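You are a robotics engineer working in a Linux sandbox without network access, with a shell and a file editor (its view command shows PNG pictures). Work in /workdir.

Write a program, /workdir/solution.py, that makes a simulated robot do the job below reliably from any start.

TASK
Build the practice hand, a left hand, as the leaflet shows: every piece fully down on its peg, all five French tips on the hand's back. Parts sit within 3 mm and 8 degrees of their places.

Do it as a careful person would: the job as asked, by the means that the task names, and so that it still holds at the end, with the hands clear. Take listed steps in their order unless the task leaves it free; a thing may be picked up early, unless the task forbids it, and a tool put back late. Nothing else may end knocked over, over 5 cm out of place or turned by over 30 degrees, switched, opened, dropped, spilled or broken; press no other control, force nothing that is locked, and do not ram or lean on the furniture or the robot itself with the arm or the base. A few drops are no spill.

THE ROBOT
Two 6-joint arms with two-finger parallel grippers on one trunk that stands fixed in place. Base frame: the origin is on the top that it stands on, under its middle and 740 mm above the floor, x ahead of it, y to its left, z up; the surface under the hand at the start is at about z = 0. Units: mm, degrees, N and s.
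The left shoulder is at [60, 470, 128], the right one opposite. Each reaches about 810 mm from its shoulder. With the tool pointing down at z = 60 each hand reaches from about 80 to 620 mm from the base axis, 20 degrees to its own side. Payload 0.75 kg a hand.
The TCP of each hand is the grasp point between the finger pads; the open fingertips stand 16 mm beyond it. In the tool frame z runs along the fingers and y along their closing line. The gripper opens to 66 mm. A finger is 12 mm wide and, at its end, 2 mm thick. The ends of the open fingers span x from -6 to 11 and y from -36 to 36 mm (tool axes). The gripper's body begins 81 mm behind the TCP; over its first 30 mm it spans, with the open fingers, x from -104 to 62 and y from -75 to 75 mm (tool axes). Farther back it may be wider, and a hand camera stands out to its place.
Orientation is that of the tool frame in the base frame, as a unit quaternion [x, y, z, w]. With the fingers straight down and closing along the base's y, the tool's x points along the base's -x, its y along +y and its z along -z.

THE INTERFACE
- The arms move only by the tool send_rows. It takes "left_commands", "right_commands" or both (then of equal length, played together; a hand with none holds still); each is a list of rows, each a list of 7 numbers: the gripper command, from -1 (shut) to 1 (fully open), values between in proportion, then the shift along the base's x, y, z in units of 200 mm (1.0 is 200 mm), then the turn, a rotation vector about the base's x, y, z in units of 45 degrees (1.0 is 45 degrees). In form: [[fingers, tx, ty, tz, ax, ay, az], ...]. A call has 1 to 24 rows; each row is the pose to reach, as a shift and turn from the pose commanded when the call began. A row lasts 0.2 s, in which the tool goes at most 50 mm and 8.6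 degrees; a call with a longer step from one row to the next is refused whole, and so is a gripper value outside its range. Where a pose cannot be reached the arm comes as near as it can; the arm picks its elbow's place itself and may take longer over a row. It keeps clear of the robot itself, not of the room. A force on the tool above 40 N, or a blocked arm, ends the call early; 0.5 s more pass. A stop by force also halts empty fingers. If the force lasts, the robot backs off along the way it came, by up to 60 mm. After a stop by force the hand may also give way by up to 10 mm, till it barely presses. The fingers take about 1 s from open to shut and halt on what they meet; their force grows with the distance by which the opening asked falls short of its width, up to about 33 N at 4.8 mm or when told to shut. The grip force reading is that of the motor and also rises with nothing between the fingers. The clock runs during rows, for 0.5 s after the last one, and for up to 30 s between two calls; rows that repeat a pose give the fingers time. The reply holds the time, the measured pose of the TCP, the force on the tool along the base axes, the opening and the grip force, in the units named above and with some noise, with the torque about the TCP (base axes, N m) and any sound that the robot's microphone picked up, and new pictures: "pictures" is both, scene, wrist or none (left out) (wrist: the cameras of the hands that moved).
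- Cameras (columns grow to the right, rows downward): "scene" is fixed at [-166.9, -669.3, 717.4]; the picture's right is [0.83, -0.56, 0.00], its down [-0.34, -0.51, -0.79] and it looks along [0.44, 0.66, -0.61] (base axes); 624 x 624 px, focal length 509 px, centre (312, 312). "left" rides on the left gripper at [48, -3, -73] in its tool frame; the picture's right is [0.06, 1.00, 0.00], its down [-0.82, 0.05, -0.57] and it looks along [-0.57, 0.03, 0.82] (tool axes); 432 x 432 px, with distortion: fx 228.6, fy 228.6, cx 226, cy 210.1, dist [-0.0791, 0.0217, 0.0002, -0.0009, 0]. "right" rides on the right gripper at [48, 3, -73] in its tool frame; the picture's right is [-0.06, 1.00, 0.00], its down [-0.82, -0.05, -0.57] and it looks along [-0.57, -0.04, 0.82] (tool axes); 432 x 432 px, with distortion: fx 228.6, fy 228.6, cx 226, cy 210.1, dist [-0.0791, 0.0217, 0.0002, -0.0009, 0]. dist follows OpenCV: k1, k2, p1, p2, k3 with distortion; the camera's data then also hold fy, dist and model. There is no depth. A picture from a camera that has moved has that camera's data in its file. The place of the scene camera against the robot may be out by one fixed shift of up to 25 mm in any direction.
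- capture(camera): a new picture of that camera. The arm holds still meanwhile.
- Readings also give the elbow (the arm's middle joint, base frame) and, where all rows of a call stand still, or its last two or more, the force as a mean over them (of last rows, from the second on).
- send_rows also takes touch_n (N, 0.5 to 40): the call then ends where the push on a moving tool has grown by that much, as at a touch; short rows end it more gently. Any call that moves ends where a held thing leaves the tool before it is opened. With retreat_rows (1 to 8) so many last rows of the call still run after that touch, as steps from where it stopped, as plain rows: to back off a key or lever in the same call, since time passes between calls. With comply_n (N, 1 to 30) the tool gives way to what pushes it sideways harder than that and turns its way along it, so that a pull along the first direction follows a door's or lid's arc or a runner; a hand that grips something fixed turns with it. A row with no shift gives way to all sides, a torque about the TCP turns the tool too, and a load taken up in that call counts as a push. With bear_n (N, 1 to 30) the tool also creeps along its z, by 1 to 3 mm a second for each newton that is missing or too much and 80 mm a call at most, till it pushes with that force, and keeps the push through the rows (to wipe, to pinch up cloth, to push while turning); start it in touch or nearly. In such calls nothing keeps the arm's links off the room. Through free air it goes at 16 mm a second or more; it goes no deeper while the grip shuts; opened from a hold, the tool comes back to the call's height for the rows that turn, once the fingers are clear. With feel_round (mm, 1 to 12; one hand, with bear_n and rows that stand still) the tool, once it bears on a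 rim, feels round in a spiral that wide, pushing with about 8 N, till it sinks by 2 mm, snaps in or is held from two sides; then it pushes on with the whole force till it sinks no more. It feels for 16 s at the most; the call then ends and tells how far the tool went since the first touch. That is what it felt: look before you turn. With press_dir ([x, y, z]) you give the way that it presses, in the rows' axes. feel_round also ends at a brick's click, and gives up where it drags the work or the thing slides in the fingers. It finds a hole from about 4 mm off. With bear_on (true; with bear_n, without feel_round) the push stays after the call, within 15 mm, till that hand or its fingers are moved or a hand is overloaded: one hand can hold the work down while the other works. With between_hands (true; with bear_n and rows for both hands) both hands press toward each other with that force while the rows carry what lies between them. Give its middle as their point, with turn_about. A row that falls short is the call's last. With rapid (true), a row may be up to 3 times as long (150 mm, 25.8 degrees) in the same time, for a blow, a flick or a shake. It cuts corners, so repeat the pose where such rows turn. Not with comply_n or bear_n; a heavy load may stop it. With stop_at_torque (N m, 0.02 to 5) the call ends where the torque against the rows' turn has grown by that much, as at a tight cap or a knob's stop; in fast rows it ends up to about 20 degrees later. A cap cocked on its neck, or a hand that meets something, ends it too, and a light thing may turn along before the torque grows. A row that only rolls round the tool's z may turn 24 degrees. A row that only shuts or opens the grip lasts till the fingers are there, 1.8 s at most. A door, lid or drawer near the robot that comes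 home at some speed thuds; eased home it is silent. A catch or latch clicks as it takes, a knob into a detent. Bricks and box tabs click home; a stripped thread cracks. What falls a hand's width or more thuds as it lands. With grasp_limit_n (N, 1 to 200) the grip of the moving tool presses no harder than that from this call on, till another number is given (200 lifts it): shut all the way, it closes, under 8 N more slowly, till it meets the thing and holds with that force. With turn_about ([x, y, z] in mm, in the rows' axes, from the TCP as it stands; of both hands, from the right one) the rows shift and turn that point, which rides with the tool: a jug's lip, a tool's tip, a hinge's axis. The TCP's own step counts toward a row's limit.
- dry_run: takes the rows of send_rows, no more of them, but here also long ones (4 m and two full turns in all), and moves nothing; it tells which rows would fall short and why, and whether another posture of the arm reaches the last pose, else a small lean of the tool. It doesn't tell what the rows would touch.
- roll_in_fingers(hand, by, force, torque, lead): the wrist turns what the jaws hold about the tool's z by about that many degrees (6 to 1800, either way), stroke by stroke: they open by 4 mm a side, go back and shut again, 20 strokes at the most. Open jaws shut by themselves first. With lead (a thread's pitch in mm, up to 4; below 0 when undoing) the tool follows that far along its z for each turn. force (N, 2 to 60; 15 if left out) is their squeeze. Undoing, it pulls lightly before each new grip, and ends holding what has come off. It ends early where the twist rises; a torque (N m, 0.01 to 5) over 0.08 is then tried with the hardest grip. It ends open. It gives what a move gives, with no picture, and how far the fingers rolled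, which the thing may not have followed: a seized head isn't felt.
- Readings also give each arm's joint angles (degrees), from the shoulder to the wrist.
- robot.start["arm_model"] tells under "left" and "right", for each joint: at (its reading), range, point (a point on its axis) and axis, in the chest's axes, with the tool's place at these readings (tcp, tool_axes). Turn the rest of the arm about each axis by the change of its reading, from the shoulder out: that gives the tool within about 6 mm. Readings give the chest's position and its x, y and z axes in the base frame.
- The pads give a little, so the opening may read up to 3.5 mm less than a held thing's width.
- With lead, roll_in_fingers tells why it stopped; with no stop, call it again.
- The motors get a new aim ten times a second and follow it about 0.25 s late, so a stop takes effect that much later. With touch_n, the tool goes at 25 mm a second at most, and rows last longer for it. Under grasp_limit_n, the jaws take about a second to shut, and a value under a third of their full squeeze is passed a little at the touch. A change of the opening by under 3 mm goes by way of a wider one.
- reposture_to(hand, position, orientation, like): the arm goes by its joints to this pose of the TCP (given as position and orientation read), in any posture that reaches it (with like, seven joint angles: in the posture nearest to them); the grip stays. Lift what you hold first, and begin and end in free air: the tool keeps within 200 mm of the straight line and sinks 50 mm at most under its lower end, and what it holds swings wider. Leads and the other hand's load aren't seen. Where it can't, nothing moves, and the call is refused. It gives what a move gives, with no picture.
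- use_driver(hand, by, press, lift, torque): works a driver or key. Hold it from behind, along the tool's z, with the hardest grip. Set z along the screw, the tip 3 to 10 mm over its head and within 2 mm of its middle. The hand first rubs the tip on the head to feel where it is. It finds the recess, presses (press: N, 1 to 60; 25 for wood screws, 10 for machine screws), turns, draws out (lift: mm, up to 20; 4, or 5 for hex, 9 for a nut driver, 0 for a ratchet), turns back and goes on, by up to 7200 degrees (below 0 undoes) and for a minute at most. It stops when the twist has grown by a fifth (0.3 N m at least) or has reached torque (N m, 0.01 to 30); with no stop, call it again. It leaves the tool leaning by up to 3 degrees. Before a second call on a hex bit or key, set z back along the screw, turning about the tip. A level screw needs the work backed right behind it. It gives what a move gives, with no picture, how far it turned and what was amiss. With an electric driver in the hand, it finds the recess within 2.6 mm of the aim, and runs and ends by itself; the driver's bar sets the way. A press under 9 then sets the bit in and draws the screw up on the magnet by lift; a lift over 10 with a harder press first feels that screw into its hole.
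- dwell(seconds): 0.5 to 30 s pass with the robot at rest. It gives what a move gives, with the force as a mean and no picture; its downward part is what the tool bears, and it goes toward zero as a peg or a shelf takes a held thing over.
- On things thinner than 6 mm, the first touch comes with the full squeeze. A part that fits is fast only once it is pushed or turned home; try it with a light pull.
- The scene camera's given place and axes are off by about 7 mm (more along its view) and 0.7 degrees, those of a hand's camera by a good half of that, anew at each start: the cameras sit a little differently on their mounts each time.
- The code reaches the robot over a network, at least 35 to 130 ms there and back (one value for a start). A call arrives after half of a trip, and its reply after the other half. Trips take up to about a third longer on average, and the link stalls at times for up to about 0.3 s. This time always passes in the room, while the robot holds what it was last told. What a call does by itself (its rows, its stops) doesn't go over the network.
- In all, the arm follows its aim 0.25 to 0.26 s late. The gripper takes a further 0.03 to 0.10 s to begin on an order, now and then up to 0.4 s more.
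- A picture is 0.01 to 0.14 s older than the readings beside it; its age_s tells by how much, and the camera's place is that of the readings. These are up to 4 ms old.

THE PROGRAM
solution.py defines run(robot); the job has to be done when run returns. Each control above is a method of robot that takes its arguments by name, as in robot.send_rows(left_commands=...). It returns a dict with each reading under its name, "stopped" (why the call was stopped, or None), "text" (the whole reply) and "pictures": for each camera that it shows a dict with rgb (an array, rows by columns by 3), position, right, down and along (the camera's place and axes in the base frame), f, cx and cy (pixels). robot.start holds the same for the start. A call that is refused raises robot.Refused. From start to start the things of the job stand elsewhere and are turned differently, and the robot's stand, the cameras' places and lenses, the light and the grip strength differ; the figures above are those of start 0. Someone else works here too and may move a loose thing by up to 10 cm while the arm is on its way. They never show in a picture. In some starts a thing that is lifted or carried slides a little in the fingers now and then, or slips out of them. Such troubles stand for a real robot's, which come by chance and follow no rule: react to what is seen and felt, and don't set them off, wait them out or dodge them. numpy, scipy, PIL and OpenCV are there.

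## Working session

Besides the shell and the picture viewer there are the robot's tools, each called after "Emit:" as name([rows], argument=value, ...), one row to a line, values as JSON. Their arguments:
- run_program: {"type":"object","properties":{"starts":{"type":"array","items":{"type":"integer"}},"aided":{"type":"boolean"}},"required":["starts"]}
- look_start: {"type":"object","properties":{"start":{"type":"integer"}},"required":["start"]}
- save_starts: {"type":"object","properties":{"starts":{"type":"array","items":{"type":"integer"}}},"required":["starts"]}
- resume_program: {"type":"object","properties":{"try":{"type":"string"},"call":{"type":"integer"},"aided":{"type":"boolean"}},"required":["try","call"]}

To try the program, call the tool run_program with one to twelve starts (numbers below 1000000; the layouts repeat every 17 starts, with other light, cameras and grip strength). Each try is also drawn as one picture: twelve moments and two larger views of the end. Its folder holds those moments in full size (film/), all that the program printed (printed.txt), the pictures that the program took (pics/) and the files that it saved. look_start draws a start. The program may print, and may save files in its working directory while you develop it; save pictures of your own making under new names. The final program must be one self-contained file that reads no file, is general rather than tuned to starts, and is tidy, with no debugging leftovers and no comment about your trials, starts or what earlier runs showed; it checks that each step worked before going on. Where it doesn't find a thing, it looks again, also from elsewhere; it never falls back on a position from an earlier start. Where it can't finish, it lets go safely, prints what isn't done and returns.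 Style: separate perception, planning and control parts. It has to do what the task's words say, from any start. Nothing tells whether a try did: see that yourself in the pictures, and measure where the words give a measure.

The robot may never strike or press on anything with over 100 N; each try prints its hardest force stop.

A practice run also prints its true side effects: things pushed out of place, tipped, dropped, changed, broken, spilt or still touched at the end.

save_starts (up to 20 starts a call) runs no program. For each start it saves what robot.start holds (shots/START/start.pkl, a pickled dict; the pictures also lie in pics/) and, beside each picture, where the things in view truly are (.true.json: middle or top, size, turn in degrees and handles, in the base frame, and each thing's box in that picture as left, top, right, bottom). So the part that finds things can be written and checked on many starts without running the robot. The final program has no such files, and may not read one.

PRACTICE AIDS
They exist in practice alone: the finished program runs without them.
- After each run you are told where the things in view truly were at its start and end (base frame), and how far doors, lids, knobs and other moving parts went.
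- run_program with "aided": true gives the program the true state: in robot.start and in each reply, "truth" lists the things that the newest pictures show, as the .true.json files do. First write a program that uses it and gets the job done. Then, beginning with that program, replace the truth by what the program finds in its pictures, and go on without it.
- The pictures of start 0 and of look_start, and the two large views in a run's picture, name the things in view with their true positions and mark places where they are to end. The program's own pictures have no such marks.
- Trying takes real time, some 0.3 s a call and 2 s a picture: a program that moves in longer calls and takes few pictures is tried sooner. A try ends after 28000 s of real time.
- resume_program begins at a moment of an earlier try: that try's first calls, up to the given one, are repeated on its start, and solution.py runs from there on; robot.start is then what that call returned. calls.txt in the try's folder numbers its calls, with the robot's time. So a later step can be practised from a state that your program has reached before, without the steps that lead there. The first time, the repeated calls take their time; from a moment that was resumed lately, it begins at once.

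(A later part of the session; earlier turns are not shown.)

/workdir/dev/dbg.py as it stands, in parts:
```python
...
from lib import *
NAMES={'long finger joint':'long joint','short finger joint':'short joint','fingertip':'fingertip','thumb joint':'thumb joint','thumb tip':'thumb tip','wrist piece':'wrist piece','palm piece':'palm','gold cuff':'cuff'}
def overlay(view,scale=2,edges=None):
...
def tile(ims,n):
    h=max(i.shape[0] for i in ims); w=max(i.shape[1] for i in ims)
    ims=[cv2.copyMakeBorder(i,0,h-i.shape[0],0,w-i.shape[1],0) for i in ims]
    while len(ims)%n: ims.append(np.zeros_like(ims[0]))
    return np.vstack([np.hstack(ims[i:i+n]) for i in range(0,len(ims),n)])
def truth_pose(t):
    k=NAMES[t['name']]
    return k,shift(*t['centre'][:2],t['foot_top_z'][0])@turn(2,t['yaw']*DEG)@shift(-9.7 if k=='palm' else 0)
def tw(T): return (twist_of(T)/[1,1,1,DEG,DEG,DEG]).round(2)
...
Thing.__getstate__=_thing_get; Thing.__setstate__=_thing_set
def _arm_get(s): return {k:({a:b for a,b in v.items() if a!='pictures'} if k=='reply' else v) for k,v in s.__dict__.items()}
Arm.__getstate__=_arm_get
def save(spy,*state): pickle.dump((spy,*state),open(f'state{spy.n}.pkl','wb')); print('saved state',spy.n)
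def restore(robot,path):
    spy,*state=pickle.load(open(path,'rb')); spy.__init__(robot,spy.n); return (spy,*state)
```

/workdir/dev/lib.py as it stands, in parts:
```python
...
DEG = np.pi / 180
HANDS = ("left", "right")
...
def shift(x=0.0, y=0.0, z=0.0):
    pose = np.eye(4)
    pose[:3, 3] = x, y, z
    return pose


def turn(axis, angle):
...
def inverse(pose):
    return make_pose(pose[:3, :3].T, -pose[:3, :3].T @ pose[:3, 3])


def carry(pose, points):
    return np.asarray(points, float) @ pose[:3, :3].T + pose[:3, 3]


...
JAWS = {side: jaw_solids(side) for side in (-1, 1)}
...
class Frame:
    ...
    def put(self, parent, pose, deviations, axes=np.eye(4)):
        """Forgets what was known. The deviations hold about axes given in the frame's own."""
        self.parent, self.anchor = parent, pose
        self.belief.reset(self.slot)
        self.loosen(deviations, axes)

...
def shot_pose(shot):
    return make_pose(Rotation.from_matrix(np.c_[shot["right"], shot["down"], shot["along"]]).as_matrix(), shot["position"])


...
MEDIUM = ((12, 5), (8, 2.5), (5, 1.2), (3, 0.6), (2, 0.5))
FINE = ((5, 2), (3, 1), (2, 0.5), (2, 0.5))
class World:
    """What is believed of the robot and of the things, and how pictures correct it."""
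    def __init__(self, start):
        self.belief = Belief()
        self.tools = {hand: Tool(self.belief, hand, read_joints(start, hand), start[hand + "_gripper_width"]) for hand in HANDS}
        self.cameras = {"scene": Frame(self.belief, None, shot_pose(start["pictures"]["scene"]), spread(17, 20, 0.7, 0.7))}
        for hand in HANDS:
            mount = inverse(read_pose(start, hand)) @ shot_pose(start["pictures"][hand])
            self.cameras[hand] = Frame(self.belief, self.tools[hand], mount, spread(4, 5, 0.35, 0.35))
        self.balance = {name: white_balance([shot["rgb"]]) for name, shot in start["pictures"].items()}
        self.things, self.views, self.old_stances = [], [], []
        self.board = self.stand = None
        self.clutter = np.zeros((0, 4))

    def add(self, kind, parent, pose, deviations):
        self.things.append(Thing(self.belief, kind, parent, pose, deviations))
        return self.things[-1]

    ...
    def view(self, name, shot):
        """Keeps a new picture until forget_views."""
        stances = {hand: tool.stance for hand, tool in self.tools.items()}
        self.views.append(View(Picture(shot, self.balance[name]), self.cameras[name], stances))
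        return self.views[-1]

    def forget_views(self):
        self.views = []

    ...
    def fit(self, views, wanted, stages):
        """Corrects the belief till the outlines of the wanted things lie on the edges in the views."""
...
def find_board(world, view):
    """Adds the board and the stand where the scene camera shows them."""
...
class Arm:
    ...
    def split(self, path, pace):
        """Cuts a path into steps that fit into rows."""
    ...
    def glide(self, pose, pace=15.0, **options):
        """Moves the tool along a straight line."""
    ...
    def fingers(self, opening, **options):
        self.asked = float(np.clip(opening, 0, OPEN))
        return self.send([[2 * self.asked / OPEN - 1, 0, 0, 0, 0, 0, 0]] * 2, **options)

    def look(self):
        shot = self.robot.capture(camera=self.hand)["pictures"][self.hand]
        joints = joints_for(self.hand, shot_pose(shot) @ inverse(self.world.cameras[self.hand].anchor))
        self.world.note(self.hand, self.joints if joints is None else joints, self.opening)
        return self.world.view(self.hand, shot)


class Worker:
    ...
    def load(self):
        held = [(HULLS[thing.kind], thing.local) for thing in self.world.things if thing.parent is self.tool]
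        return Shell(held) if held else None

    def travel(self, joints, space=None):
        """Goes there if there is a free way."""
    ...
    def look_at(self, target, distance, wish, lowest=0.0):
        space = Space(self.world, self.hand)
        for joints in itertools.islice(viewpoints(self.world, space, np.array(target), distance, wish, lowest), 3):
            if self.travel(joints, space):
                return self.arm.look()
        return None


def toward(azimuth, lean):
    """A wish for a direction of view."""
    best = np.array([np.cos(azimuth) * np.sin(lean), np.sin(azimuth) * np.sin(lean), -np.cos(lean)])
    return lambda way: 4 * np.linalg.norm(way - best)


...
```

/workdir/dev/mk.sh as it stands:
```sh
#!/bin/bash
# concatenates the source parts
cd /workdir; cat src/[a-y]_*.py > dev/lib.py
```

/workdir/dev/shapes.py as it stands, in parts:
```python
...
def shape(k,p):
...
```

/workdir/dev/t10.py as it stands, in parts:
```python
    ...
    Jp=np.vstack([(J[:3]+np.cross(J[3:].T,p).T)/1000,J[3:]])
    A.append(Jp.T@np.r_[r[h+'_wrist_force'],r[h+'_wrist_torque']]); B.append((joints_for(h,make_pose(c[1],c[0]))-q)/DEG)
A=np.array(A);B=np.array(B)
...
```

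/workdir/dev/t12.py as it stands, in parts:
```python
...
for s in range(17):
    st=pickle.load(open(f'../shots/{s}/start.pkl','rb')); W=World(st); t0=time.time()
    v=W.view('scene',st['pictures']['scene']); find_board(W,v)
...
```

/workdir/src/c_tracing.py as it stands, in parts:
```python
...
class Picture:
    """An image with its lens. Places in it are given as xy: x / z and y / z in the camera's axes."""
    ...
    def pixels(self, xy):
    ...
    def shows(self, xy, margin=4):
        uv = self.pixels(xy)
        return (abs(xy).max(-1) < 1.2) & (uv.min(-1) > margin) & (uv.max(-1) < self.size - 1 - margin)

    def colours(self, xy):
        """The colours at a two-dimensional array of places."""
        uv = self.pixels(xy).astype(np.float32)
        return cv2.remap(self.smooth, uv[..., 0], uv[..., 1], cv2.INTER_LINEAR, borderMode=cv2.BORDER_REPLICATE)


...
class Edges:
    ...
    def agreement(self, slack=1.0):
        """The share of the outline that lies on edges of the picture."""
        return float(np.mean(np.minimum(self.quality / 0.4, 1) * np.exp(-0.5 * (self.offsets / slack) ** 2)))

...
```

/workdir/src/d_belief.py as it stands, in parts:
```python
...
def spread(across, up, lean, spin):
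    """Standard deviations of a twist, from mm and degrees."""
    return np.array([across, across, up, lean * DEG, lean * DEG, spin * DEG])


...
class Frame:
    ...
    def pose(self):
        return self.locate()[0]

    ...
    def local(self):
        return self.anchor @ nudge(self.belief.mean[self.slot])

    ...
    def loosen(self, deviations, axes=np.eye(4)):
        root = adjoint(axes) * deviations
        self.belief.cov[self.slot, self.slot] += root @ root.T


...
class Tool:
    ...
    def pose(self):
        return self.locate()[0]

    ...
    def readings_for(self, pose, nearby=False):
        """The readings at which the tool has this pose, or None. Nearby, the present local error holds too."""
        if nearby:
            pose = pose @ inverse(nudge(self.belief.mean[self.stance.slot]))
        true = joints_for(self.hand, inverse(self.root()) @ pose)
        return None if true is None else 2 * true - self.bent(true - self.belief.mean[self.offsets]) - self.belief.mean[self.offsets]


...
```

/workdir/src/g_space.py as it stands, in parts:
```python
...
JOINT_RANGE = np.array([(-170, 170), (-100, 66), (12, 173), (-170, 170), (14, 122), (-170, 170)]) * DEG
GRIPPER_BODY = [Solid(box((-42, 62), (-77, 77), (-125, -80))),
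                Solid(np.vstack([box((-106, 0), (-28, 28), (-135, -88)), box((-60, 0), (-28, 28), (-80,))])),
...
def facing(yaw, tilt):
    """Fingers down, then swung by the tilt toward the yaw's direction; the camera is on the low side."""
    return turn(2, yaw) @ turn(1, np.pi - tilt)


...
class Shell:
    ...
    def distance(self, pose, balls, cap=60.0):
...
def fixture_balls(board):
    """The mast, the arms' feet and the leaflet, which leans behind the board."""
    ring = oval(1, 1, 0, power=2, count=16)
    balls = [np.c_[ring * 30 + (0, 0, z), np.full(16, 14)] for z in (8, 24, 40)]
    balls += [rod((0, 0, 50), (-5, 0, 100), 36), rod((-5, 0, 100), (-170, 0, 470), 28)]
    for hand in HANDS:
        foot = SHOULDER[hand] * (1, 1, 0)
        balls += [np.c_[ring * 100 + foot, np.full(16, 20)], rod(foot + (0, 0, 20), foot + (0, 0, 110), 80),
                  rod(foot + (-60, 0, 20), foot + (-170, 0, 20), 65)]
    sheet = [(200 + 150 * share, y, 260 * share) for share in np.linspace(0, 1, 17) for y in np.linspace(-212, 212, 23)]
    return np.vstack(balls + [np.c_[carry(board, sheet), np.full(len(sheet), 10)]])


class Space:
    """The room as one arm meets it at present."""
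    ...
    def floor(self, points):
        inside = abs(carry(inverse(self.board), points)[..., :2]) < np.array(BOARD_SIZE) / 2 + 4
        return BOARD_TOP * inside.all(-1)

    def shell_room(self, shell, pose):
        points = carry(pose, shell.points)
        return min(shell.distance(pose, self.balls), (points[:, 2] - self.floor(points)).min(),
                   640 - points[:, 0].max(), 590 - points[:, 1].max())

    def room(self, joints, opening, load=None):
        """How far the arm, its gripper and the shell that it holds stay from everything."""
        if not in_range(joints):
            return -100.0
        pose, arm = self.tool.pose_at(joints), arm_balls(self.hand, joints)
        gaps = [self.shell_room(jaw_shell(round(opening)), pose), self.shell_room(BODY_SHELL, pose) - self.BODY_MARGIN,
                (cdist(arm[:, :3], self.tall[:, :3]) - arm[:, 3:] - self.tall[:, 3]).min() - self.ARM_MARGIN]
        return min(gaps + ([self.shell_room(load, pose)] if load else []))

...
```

View /tmp/a.png

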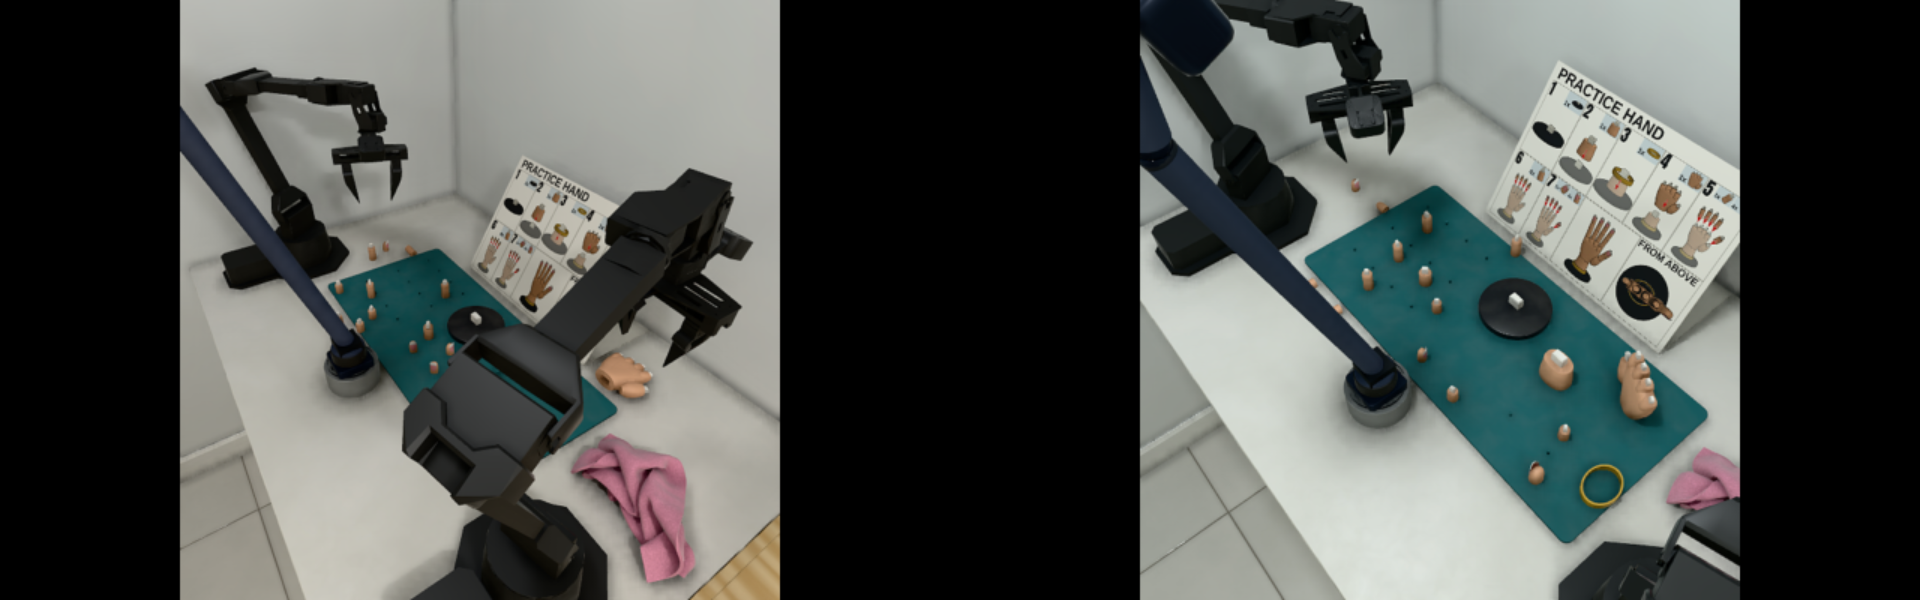

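```bash
cd /workdir/dev; cat > t13.py <<'E'
from dbg import *
ims=[]
for s in (0,1,2,3,7,8,11,12):
    st=pickle.load(open(f'../shots/{s}/start.pkl','rb')); W=World(st)
    v=W.view('scene',st['pictures']['scene']); find_board(W,v)
    X,Y=np.meshgrid(np.arange(-450,650,2.5),np.arange(800,-800,-2.5)); P=carry(inverse(v.pose)@W.board.pose,np.dstack([X,Y,0*X]))
    im=np.clip(v.picture.colours(P[...,:2]/P[...,2:])[...,::-1]*v.picture.shows(P[...,:2]/P[...,2:])[...,None]*1.3,0,255).astype(np.uint8).copy()
    for x in range(-400,650,100):
        for y in range(-700,800,100): cv2.circle(im,(int((x+450)/2.5),int((800-y)/2.5)),2 if x and y else 3,(0,0,255),-1)
    cv2.putText(im,f'{s} {W.board.pose[:2,3].round()}',(5,20),0,.6,(0,255,255),2); ims.append(im)
cv2.imwrite('/tmp/a.png',tile(ims,4))
E
python3 t13.py
```

```text
(no output)
```

View /tmp/a.png

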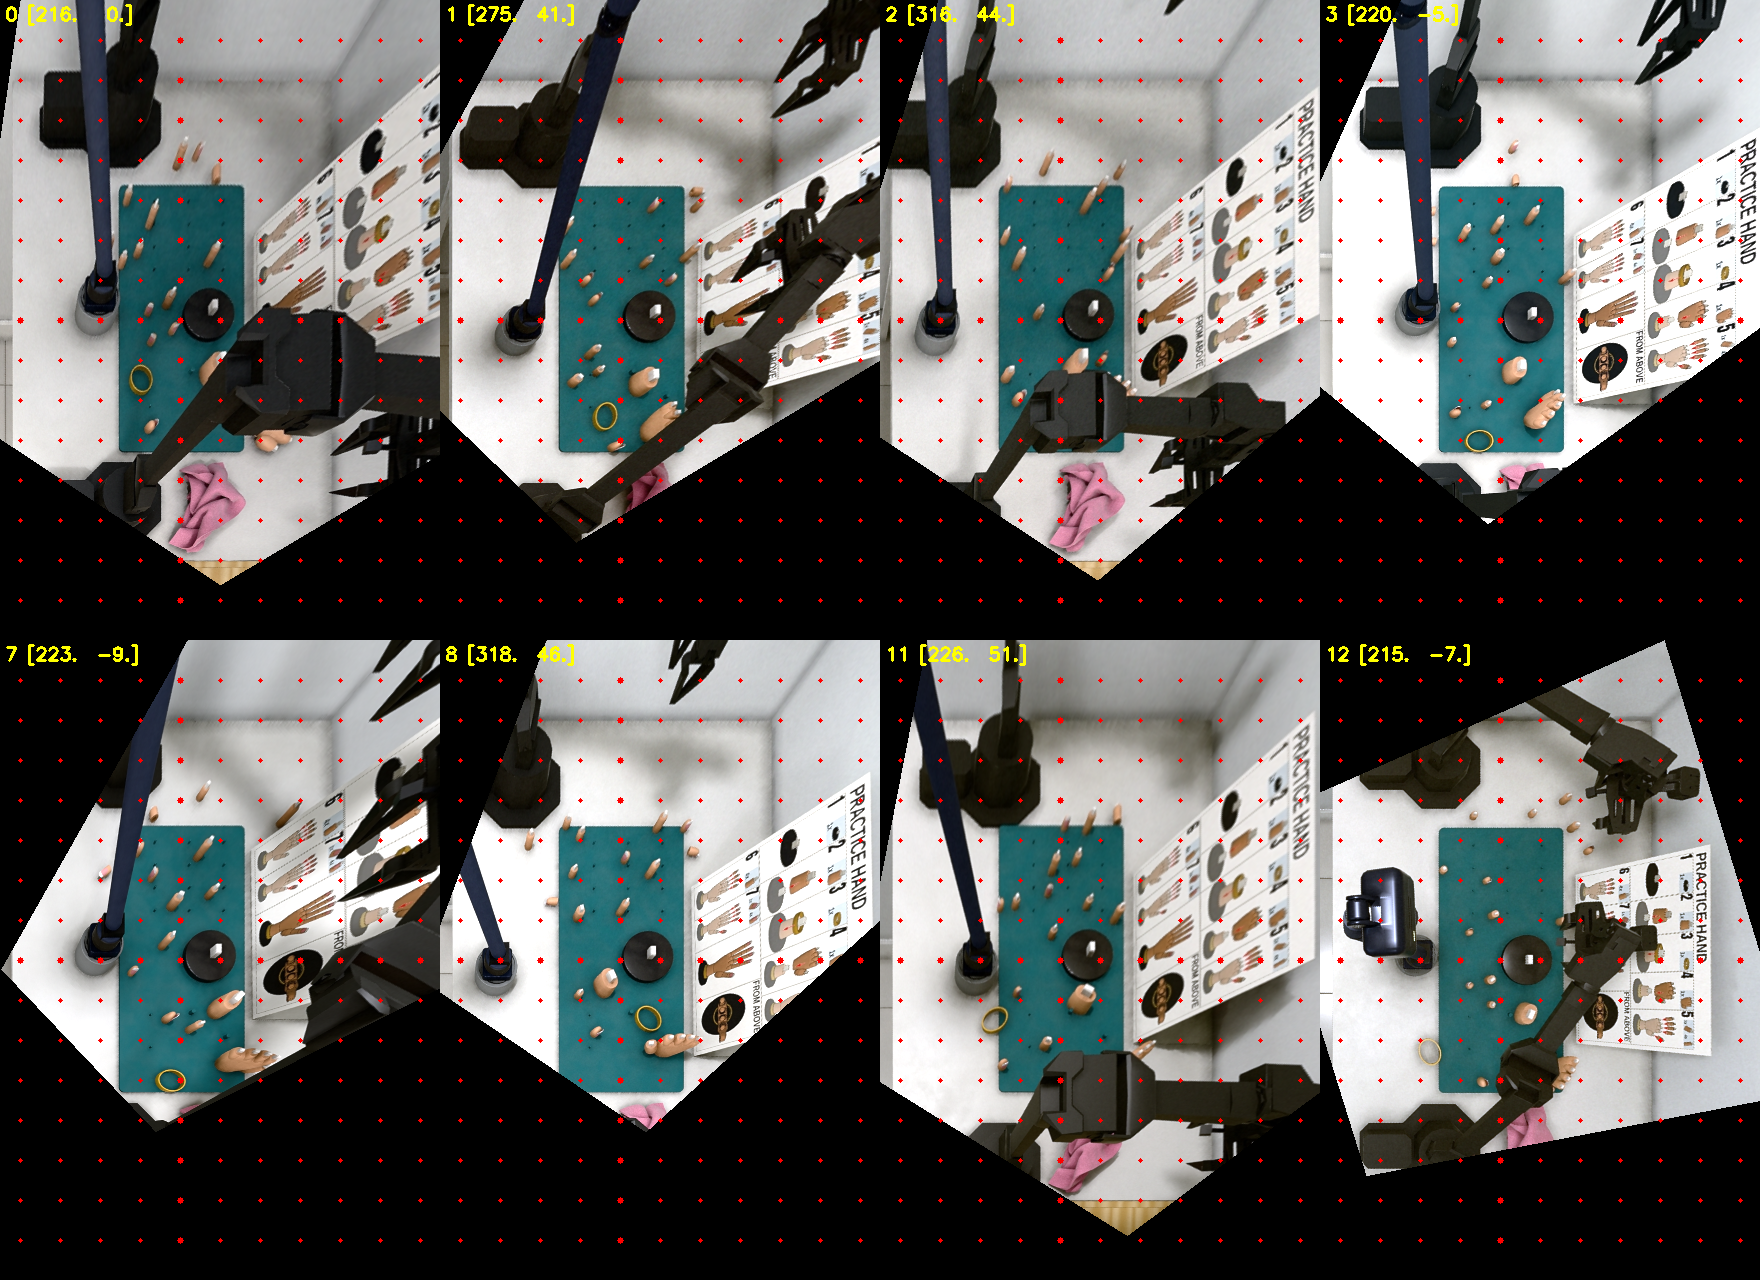

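```bash
cd /workdir; python3 - <<'E'
s=open('/workdir/src/g_space.py').read()
s=s.replace('''        return min(shell.distance(pose, self.balls), (points[:, 2] - self.floor(points)).min(),
                   640 - points[:, 0].max(), 590 - points[:, 1].max())
''','''        return min(shell.distance(pose, self.balls), (points[:, 2] - self.floor(points)).min(), self.walls(points).min())
''')
s=s.replace('''    def shell_room(''','''    def walls(self, points):
        return (WALLS - carry(inverse(self.board), points)[:, :2]).min(1)

    def shell_room(''')
s=s.replace('''                (cdist(arm[:, :3], self.tall[:, :3]) - arm[:, 3:] - self.tall[:, 3]).min() - self.ARM_MARGIN]''','''                (cdist(arm[:, :3], self.tall[:, :3]) - arm[:, 3:] - self.tall[:, 3]).min() - self.ARM_MARGIN,
                (self.walls(arm[:, :3]) - arm[:, 3]).min()]''')
s=s.replace('GRIPPER_BODY = ','WALLS = np.array([375.0, 595.0])\nGRIPPER_BODY = ',1).replace('(200 + 150 * share','(193 + 150 * share')
open('/workdir/src/g_space.py','w').write(s)
E
dev/mk.sh
cat > dev/ex.py <<'E'
from dbg import *
def grasp(height,spin,tilt): return shift(z=height)@facing(spin,tilt)@shift(-3.6,0,-16.8)
def rd(w,tag=''):
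    r=w.arm.reply; h=w.hand
    print(f"  {tag} F",r[h+'_wrist_force'],'T',r[h+'_wrist_torque'],'w',r[h+'_gripper_width'],'g',r[h+'_gripper_force'],r['stopped'] or '',[l for l in r['text'].split('\n') if l and ':' not in l or l.startswith(('sound','heard','feel','felt'))])
IMS=[]
def see(world,ws,stages=FINE,keep=True):
    V=[w.arm.look() for w in ws]
    world.fit(V,world.things+list(itertools.product(HANDS,JAWS)),stages)
    if keep: IMS.extend(overlay(v,1.5) for v in V)
    world.forget_views(); return V
def dump(name='dbg',n=3):
    for i in range(0,len(IMS),6): cv2.imwrite(f'{name}{i//6}.png',tile(IMS[i:i+6],n))
def servo(w,goal,tol=.5,n=3):
    for i in range(n):
        w.arm.glide(goal()); e=tw(inverse(goal())@w.tool.pose)
        if np.linalg.norm(e[:3])<tol: break
    print('  servo',i+1,e)
def options(world,w,part,seat,height,tilts,width,spins=(0,180)):
    sp=Space(world,w.hand,[part]); out=[]
    flips=(0,) if part.kind in('palm','fingertip','thumb tip') else (0,180)
    for tilt,spin,flip in itertools.product(tilts,spins,flips):
        G=grasp(height,spin*DEG,tilt*DEG); P=part.pose@turn(2,flip*DEG)
        qs=[w.tool.readings_for(T) for T in (P@G,P@G@shift(z=-45),seat@G,seat@shift(z=40)@G)]
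        if all(map(in_range,qs)):
            r=min(sp.room(q,width) for q in qs)
            if r>1: out.append((sum(map(strain,qs))-min(r,8)*.2,tilt,spin,flip,r))
    out.sort(); print(part.kind,w.hand,[np.round(o,1).tolist() for o in out[:2]]); return out
def pick(world,w,part,G,width,obs=(),**k):
    w.arm.asked=width
    assert w.travel(w.tool.readings_for(part.pose@G@shift(z=-45)))
    part.loosen(spread(2,0,0,3)); see(world,[w],MEDIUM[1:],False)
    w.arm.glide(part.pose@G@shift(z=-12)); see(world,[w],keep=False)
    servo(w,lambda:part.pose@G,.7); see(world,[w]); rd(w,'open')
    w.arm.fingers(0,**k); rd(w,'shut')
    L=inverse(w.tool.pose)@part.pose; print('  before',tw(G@L))
    part.put(w.tool,L,spread(1.5,1,3,4)); see(world,[w],MEDIUM[1:],False); print('  shut  ',tw(G@part.local))
    w.arm.glide(shift(z=35)@w.tool.pose); rd(w,'lifted'); part.loosen(spread(.5,.5,2,2)); V=see(world,[w,*obs]); print('  lifted',tw(G@part.local),round(V[0].edges[part].agreement(),2))
def flip(part,deg): part.put(part.parent,part.local@turn(2,deg*DEG),spread(1,0,0,2))
def report(part,seat,tag): print('  ',tag,tw(inverse(seat())@part.pose))
def hover(world,w,part,seat,top,obs=()):
    goal=lambda z:(lambda: seat()@shift(z=z)@inverse(part.local))
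    assert w.travel(w.tool.readings_for(goal(top+28)()))
    see(world,[w],MEDIUM[1:],False); report(part,seat,'high')
    w.arm.glide(goal(top+12)()); part.loosen(spread(.2,.2,.5,.5)); see(world,[w]); report(part,seat,'own')
    if obs: see(world,obs); report(part,seat,'other')
    w.arm.glide(goal(top+6)()); report(part,seat,'6')
    w.arm.glide(goal(top+2)()); report(part,seat,'2')
    return goal
E
cat > solution.py <<'E'
import sys; sys.path.insert(0,'/workdir/dev')
from ex import *
def run(robot):
    robot,world,workers=restore(robot,'/workdir/runs/007_start4/state45.pkl')
    import json
    T=json.load(open('/workdir/shots/4/pics/000_scene.true.json')); T=T if isinstance(T,list) else T['things']
    T.append(dict(name='thumb tip',centre=[202,-301,24],yaw=6,foot_top_z=[6,42]))
    off=world.board.pose[:3,3]-[315,-10,0]
    for t in T:
        k,P=truth_pose(t); world.add(k,None,shift(*off)@P,spread(3,0,0,2))
    world.fit(world.views,world.things[2:],MEDIUM[1:]); world.forget_views()
    print(np.array([t.pose[:2,3]-truth_pose(u)[1][:2,3] for t,u in zip(world.things[2:],T)]).round(1).T)
    R,L=workers['right'],workers['left']
    part=world.things[2]; seat=lambda: world.stand.pose@shift(z=12)
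    try:
        o=options(world,R,part,seat(),16,(25,),62)[0]; flip(part,o[3]); G=grasp(16,o[2]*DEG,o[1]*DEG)
        pick(world,R,part,G,62)
        L.look_at(seat()[:3,3]+[0,0,40],170,toward(-80*DEG,55*DEG)); world.forget_views()
        goal=hover(world,R,part,seat,24,[L])
        save(robot,world,workers)
        for i in range(6):
            R.arm.glide(goal(-3)(),pace=4,touch_n=6+4*i); rd(R,'touch'); report(part,seat,'pred')
            part.loosen(spread(.5,.5,1,1)); see(world,[R,L],keep=i in(0,5)); report(part,seat,'seen')
            if not R.arm.reply['stopped']: break
        print(R.arm.reply['text'][-300:])
    finally: dump()
E
```

```text
(no output)
```

Emit:
resume_program(try="007_start4", call=45, aided=true)

```text
start 4: the program crashed; ended at 94 s after 14 calls; force stops 0; side effects: hand wrist is still touched; picture: runs/008_start4/film.png
truly, at the start (base frame, mm): wrist piece middle [262.0, -62.0, 37.0], turned 35.0 degrees; gold cuff middle [163.0, -215.0, 12.0], turned -173.0 degrees; palm piece middle [326.0, -195.0, 56.0], turned 98.0 degrees; long finger joint middle [209.0, 355.0, 24.0], turned -85.0 degrees; short finger joint middle [208.0, 285.0, 22.0], turned -110.0 degrees; fingertip middle [382.0, 104.0, 22.0], turned 49.0 degrees; long finger joint middle [465.0, -119.0, 30.0], turned 41.0 degrees; short finger joint middle [403.0, 270.0, 22.0], turned 172.0 degrees; fingertip middle [279.0, 304.0, 22.0], turned 151.0 degrees; long finger joint middle [189.0, -81.0, 30.0], turned 30.0 degrees; short finger joint middle [204.0, 63.0, 22.0], turned 161.0 degrees; fingertip middle [276.0, -144.0, 22.0], turned 27.0 degrees; long finger joint middle [365.0, 277.0, 30.0], turned 0.0 degrees; short finger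 joint middle [400.0, 381.0, 16.0], turned 160.0 degrees; fingertip middle [452.0, 215.0, 22.0], turned -68.0 degrees; thumb joint middle [280.0, 57.0, 26.0], turned 74.0 degrees
truly, at the end (base frame, mm): wrist piece middle [262.0, -60.0, 74.0], turned 36.0 degrees; gold cuff middle [163.0, -215.0, 12.0], turned -173.0 degrees; palm piece middle [326.0, -195.0, 56.0], turned 98.0 degrees; long finger joint middle [209.0, 355.0, 24.0], turned -85.0 degrees; short finger joint middle [208.0, 285.0, 22.0], turned -110.0 degrees; fingertip middle [382.0, 104.0, 22.0], turned 49.0 degrees; long finger joint middle [465.0, -119.0, 30.0], turned 41.0 degrees; short finger joint middle [403.0, 270.0, 22.0], turned 172.0 degrees; fingertip middle [279.0, 304.0, 22.0], turned 151.0 degrees; long finger joint middle [189.0, -81.0, 30.0], turned 30.0 degrees; short finger joint middle [204.0, 63.0, 22.0], turned 161.0 degrees; fingertip middle [276.0, -144.0, 22.0], turned 27.0 degrees; long finger joint middle [365.0, 277.0, 30.0], turned 0.0 degrees; short finger joint middle [400.0, 381.0, 16.0], turned 160.0 degrees; thumb joint middle [280.0, 57.0, 26.0], turned 74.0 degrees; teal work board middle [315.0, -10.0, 9.0], turned -90.0 degrees
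[[-3.1 -3.3 -3.4 -3.2 -3.4 -3.  -3.2 -3.  -3.1 -3.2 -3.1 -3.2 -3.1 -3.3 -3.2 -3.1 -3. ]
 [ 0.3  0.3 -0.1  0.4  0.4  0.3  0.2  0.6  0.4  0.2  0.3  0.1  0.6  0.7  0.4  0.4  0.1]]
wrist piece right [[0.9, 25.0, 180.0, 180.0, 12.1], [1.4, 25.0, 180.0, 0.0, 12.1]]
  servo 3 [-0.26  0.85 -0.29  0.04  0.02 -0.15]
  open F [-0.6, -0.2, -3.9] T [0.01, -0.03, -0.07] w 62.1 g 0.0  []
  shut F [2.3, 0.4, -0.2] T [-0.02, 0.02, 0.07] w 38.9 g 33.2  []
  before [ 1.73  1.12 -1.28 -0.08 -0.35 -0.44]
  shut   [ 0.97  0.23 -0.8   0.34 -0.22  0.06]
  lifted F [-0.2, -0.1, -4.9] T [0.12, -0.03, -0.03] w 38.9 g 32.6  []
  lifted [ 0.93  0.07 -0.83  0.2  -0.18  0.33] 0.8
Traceback (most recent call last):
  File "solution.py", line 19, in run
    goal=hover(world,R,part,seat,24,[L])
  File "/workdir/dev/ex.py", line 43, in hover
    assert w.travel(w.tool.readings_for(goal(top+28)()))
           ~~~~~~~~^^^^^^^^^^^^^^^^^^^^^^^^^^^^^^^^^^^^^
AssertionError
```

View /workdir/runs/008_start4/dbg0.png

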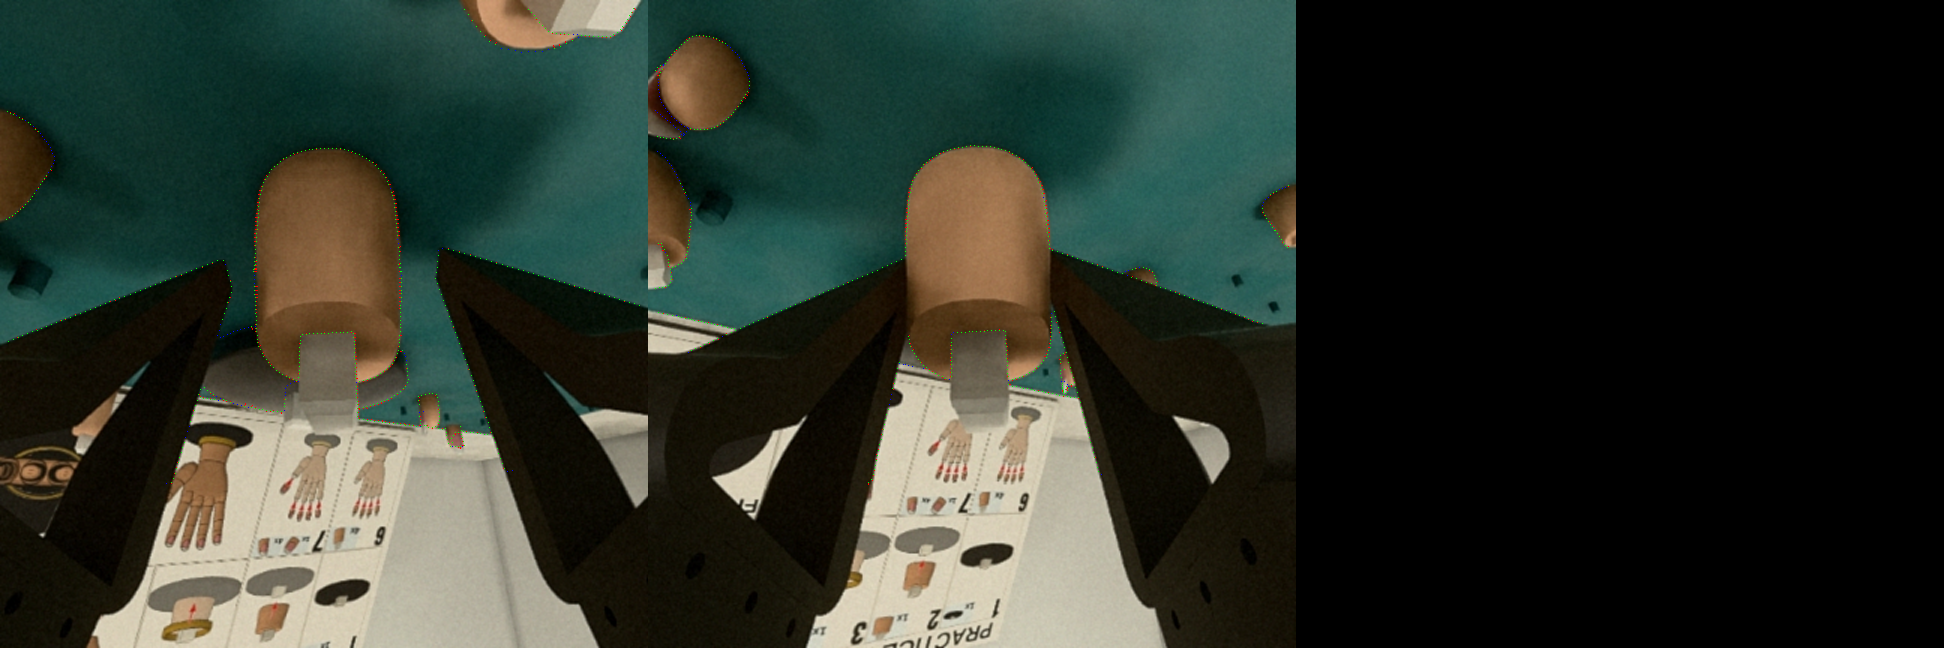

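```bash
cd /workdir; cat runs/008_start4/calls.txt | tail -15; ls runs/008_start4/pics | tail -5;  python3 - <<'E'
import cv2,glob
import numpy as np
a=cv2.imread('/workdir/runs/008_start4/film.png'); print(a.shape); cv2.imwrite('/tmp/a.png',a[-a.shape[0]//2:])
E
```

```text
45 74.8 s send_rows
46 80.5 s send_rows
47 80.6 s capture
48 82.1 s send_rows
49 82.3 s capture
50 83.4 s send_rows
51 84.5 s send_rows
52 85.5 s send_rows
53 85.7 s capture
54 87.2 s send_rows
55 87.3 s capture
56 88.8 s send_rows
57 89.0 s capture
58 94.0 s send_rows
59 94.1 s capture
068_right.png
070_right.json
070_right.png
073_left.json
073_left.png
(1000, 1280, 3)
```

```bash
cd /workdir; sed -i 's/\[0,0,40\],170,toward/[0,0,40],215,toward/' solution.py; python3 - <<'E'
s=open('/workdir/dev/ex.py').read()
s=s.replace("    assert w.travel(w.tool.readings_for(goal(top+28)()))\n","    q=w.tool.readings_for(goal(top+28)()); sp=Space(world,w.hand); print('  room',sp.room(w.arm.joints,w.arm.opening,w.load()),sp.room(q,w.arm.opening,w.load()),(q/DEG).round(),(w.arm.joints/DEG).round())\n    assert w.travel(q)\n")
open('/workdir/dev/ex.py','w').write(s)
E
```

```text
(no output)
```

Emit:
resume_program(try="007_start4", call=45, aided=true)

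```text
start 4: the program ran to its end; ended at 108 s after 29 calls; force stops 0; side effects: hand wrist is still touched; picture: runs/009_start4/film.png
truly, at the start (base frame, mm): wrist piece middle [262.0, -62.0, 37.0], turned 35.0 degrees; gold cuff middle [163.0, -215.0, 12.0], turned -173.0 degrees; palm piece middle [326.0, -195.0, 56.0], turned 98.0 degrees; long finger joint middle [209.0, 355.0, 24.0], turned -85.0 degrees; short finger joint middle [208.0, 285.0, 22.0], turned -110.0 degrees; fingertip middle [382.0, 104.0, 22.0], turned 49.0 degrees; long finger joint middle [465.0, -119.0, 30.0], turned 41.0 degrees; short finger joint middle [403.0, 270.0, 22.0], turned 172.0 degrees; fingertip middle [279.0, 304.0, 22.0], turned 151.0 degrees; long finger joint middle [189.0, -81.0, 30.0], turned 30.0 degrees; short finger joint middle [204.0, 63.0, 22.0], turned 161.0 degrees; fingertip middle [276.0, -144.0, 22.0], turned 27.0 degrees; long finger joint middle [365.0, 277.0, 30.0], turned 0.0 degrees; short finger joint middle [400.0, 381.0, 16.0], turned 160.0 degrees; fingertip middle [452.0, 215.0, 22.0], turned -68.0 degrees; thumb joint middle [280.0, 57.0, 26.0], turned 74.0 degrees
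truly, at the end (base frame, mm): wrist piece middle [375.0, -10.0, 55.0], turned 90.0 degrees; gold cuff middle [163.0, -215.0, 12.0], turned -173.0 degrees; palm piece middle [326.0, -195.0, 56.0], turned 98.0 degrees; long finger joint middle [209.0, 355.0, 24.0], turned -85.0 degrees; short finger joint middle [208.0, 285.0, 22.0], turned -110.0 degrees; fingertip middle [382.0, 104.0, 22.0], turned 49.0 degrees; long finger joint middle [465.0, -119.0, 30.0], turned 41.0 degrees; short finger joint middle [403.0, 270.0, 22.0], turned 172.0 degrees; fingertip middle [279.0, 304.0, 22.0], turned 151.0 degrees; long finger joint middle [189.0, -81.0, 30.0], turned 30.0 degrees; short finger joint middle [204.0, 63.0, 22.0], turned 161.0 degrees; fingertip middle [276.0, -144.0, 22.0], turned 27.0 degrees; long finger joint middle [365.0, 277.0, 30.0], turned 0.0 degrees; short finger joint middle [400.0, 381.0, 16.0], turned 160.0 degrees; fingertip middle [452.0, 215.0, 22.0], turned -68.0 degrees; thumb joint middle [280.0, 57.0, 26.0], turned 74.0 degrees
[[-3.1 -3.3 -3.4 -3.2 -3.4 -3.  -3.2 -3.  -3.1 -3.2 -3.1 -3.2 -3.1 -3.3 -3.2 -3.1 -3. ]
 [ 0.3  0.3 -0.1  0.4  0.4  0.3  0.2  0.6  0.4  0.2  0.3  0.1  0.6  0.7  0.4  0.4  0.1]]
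wrist piece right [[0.9, 25.0, 180.0, 180.0, 12.1], [1.4, 25.0, 180.0, 0.0, 12.1]]
  servo 2 [-0.28 -0.35  0.15  0.08 -0.21 -0.13]
  open F [1.0, 5.5, -1.2] T [-0.07, 0.01, -0.05] w 62.1 g 0.1  []
  shut F [1.2, 2.7, 0.1] T [0.06, 0.03, 0.06] w 39.1 g 32.6  []
  before [ 0.38 -1.21  0.52 -0.3  -0.14 -0.18]
  shut   [ 0.59 -0.27  0.63 -0.73 -0.05  0.03]
  lifted F [-1.1, 0.0, -4.7] T [0.11, -0.05, -0.03] w 39.1 g 32.8  []
  lifted [ 0.66 -0.25  0.57 -0.64 -0.31  0.28] 0.79
  room 27.300506591796875 -4.70050048828125 [ 49.  28.  77.  21.  55. -47.] [ 69.  12. 108. -19.  41.  50.]
   high [-0.    3.07 54.59  0.1   0.39 -0.08]
   own [-1.38 -0.68 36.72 -0.11  0.25 -0.34]
   other [-1.28 -0.6  36.91 -0.03  0.29 -0.52]
   6 [-1.31 -1.03 29.62 -0.21  0.37  0.25]
   2 [ 0.79  0.21 25.46  0.01 -0.39  0.12]
saved state 65
  touch F [-0.1, -1.2, 1.1] T [0.08, -0.09, -0.02] w 39.1 g 33.0 stopped in row 9 (right hand): the force on the tool changed by as much as was asked; the commanded pose now lies on the row's line, as far along as the tool got []
   pred [-0.25 -0.46  6.06 -0.11  0.31 -0.06]
   seen [-0.7  -0.07  6.29  0.04  0.05 -0.25]
  touch F [-2.1, -1.4, 0.1] T [0.14, -0.08, 0.06] w 39.1 g 32.4 stopped in row 4 (right hand): the force on the tool changed by as much as was asked; the commanded pose now lies on the row's line, as far along as the tool got []
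   pred [-0.03 -0.14  6.07  0.01  0.15 -0.07]
   seen [-0.66  0.11  6.31  0.11  0.01 -0.19]
  touch F [-1.9, -4.6, 7.6] T [-0.29, 0.11, -0.04] w 39.1 g 32.7  []
   pred [-0.23  0.08  5.95  0.1   0.16  0.03]
   seen [-0.77  0.36  6.25  0.07  0.04 -0.15]
 39.1
right_gripper_force: 32.7
right_joint angles: [48.9, 31.4, 0.0, 81.3, 24.3, 48.6, -51.1]
right_elbow: [196.0, -314.0, 353.0]
right joints allow a turn about the tool's z of: [220.0, -120.0]
chest position: [0.0, 0.0, 128.2]
chest axes: [[1.0, 0.0, 0.0001], [0.0, 1.0, 0.0], [-0.0001, 0.0, 1.0]]
```

View /workdir/runs/009_start4/dbg0.png

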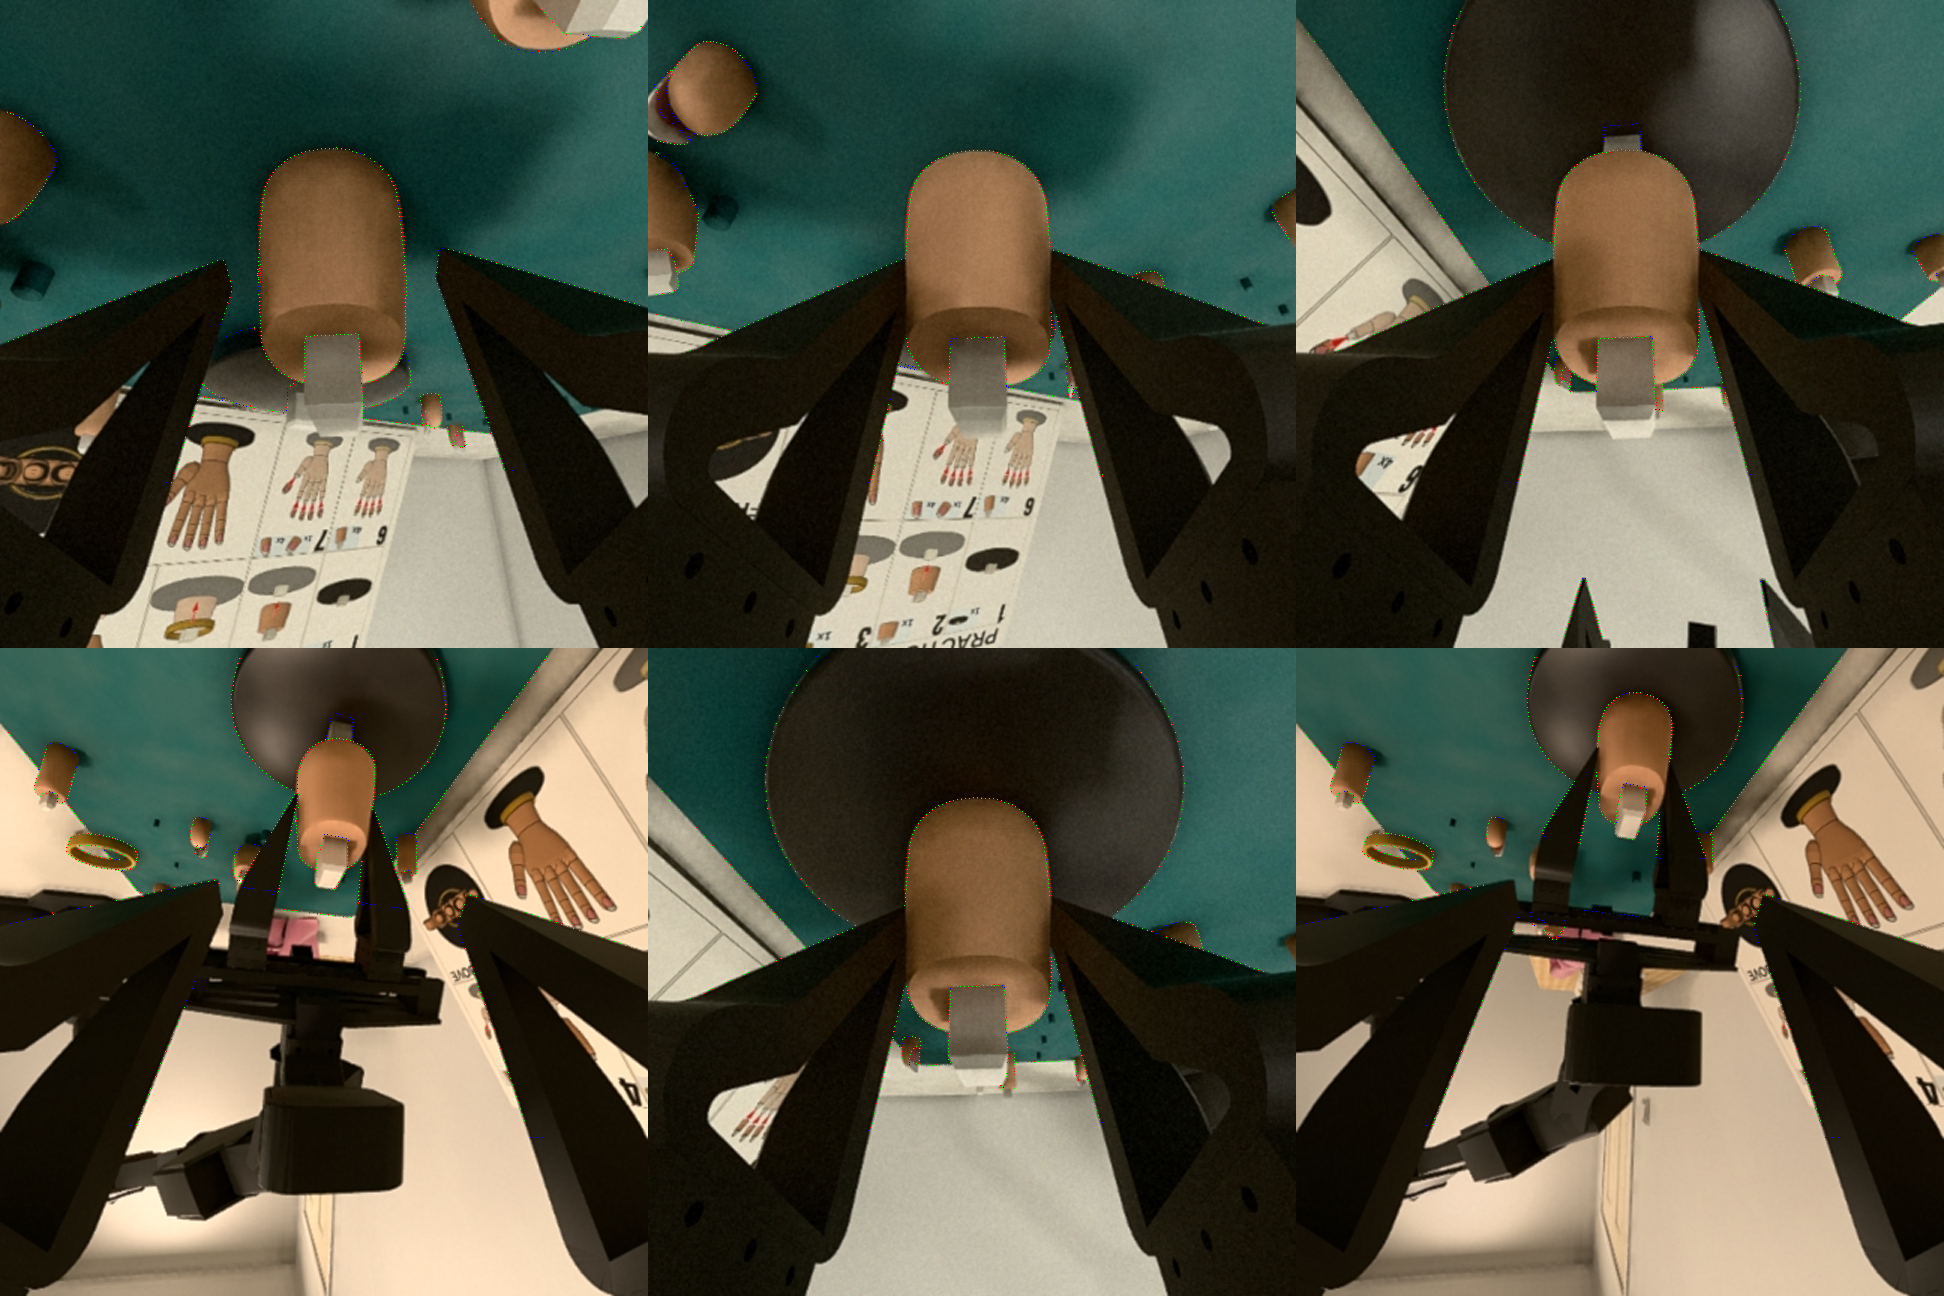

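```bash
cd /workdir/dev; cat > t14.py <<'E'
from dbg import *
D=pickle.load(open(f'../runs/005_start6/log.pkl','rb'))['pics']; out=[]
for d in D:
    if d['cam']=='scene': continue
    p=d['pic']; X=carry(inverse(shot_pose(p)),[325,-10,25]); pic=Picture(p,np.ones(3))
    if X[2]>20 and abs(X[:2]/X[2]).max()<.8:
        u=pic.pixels(X[:2]/X[2])
        if 60<u[1]<200 and 90<u[0]<340: out.append((X[2],cv2.resize((255*(p['rgb'][max(0,int(u[1])-80):int(u[1])+80,int(u[0])-85:int(u[0])+85,::-1]/255)**.45).astype(np.uint8),None,fx=2.4,fy=2.4,interpolation=cv2.INTER_CUBIC)))
out.sort(key=lambda a:a[0]); cv2.imwrite('/tmp/a.png',tile([o[1] for o in out[:4]],4))
E
python3 t14.py
```

```text
(no output)
```

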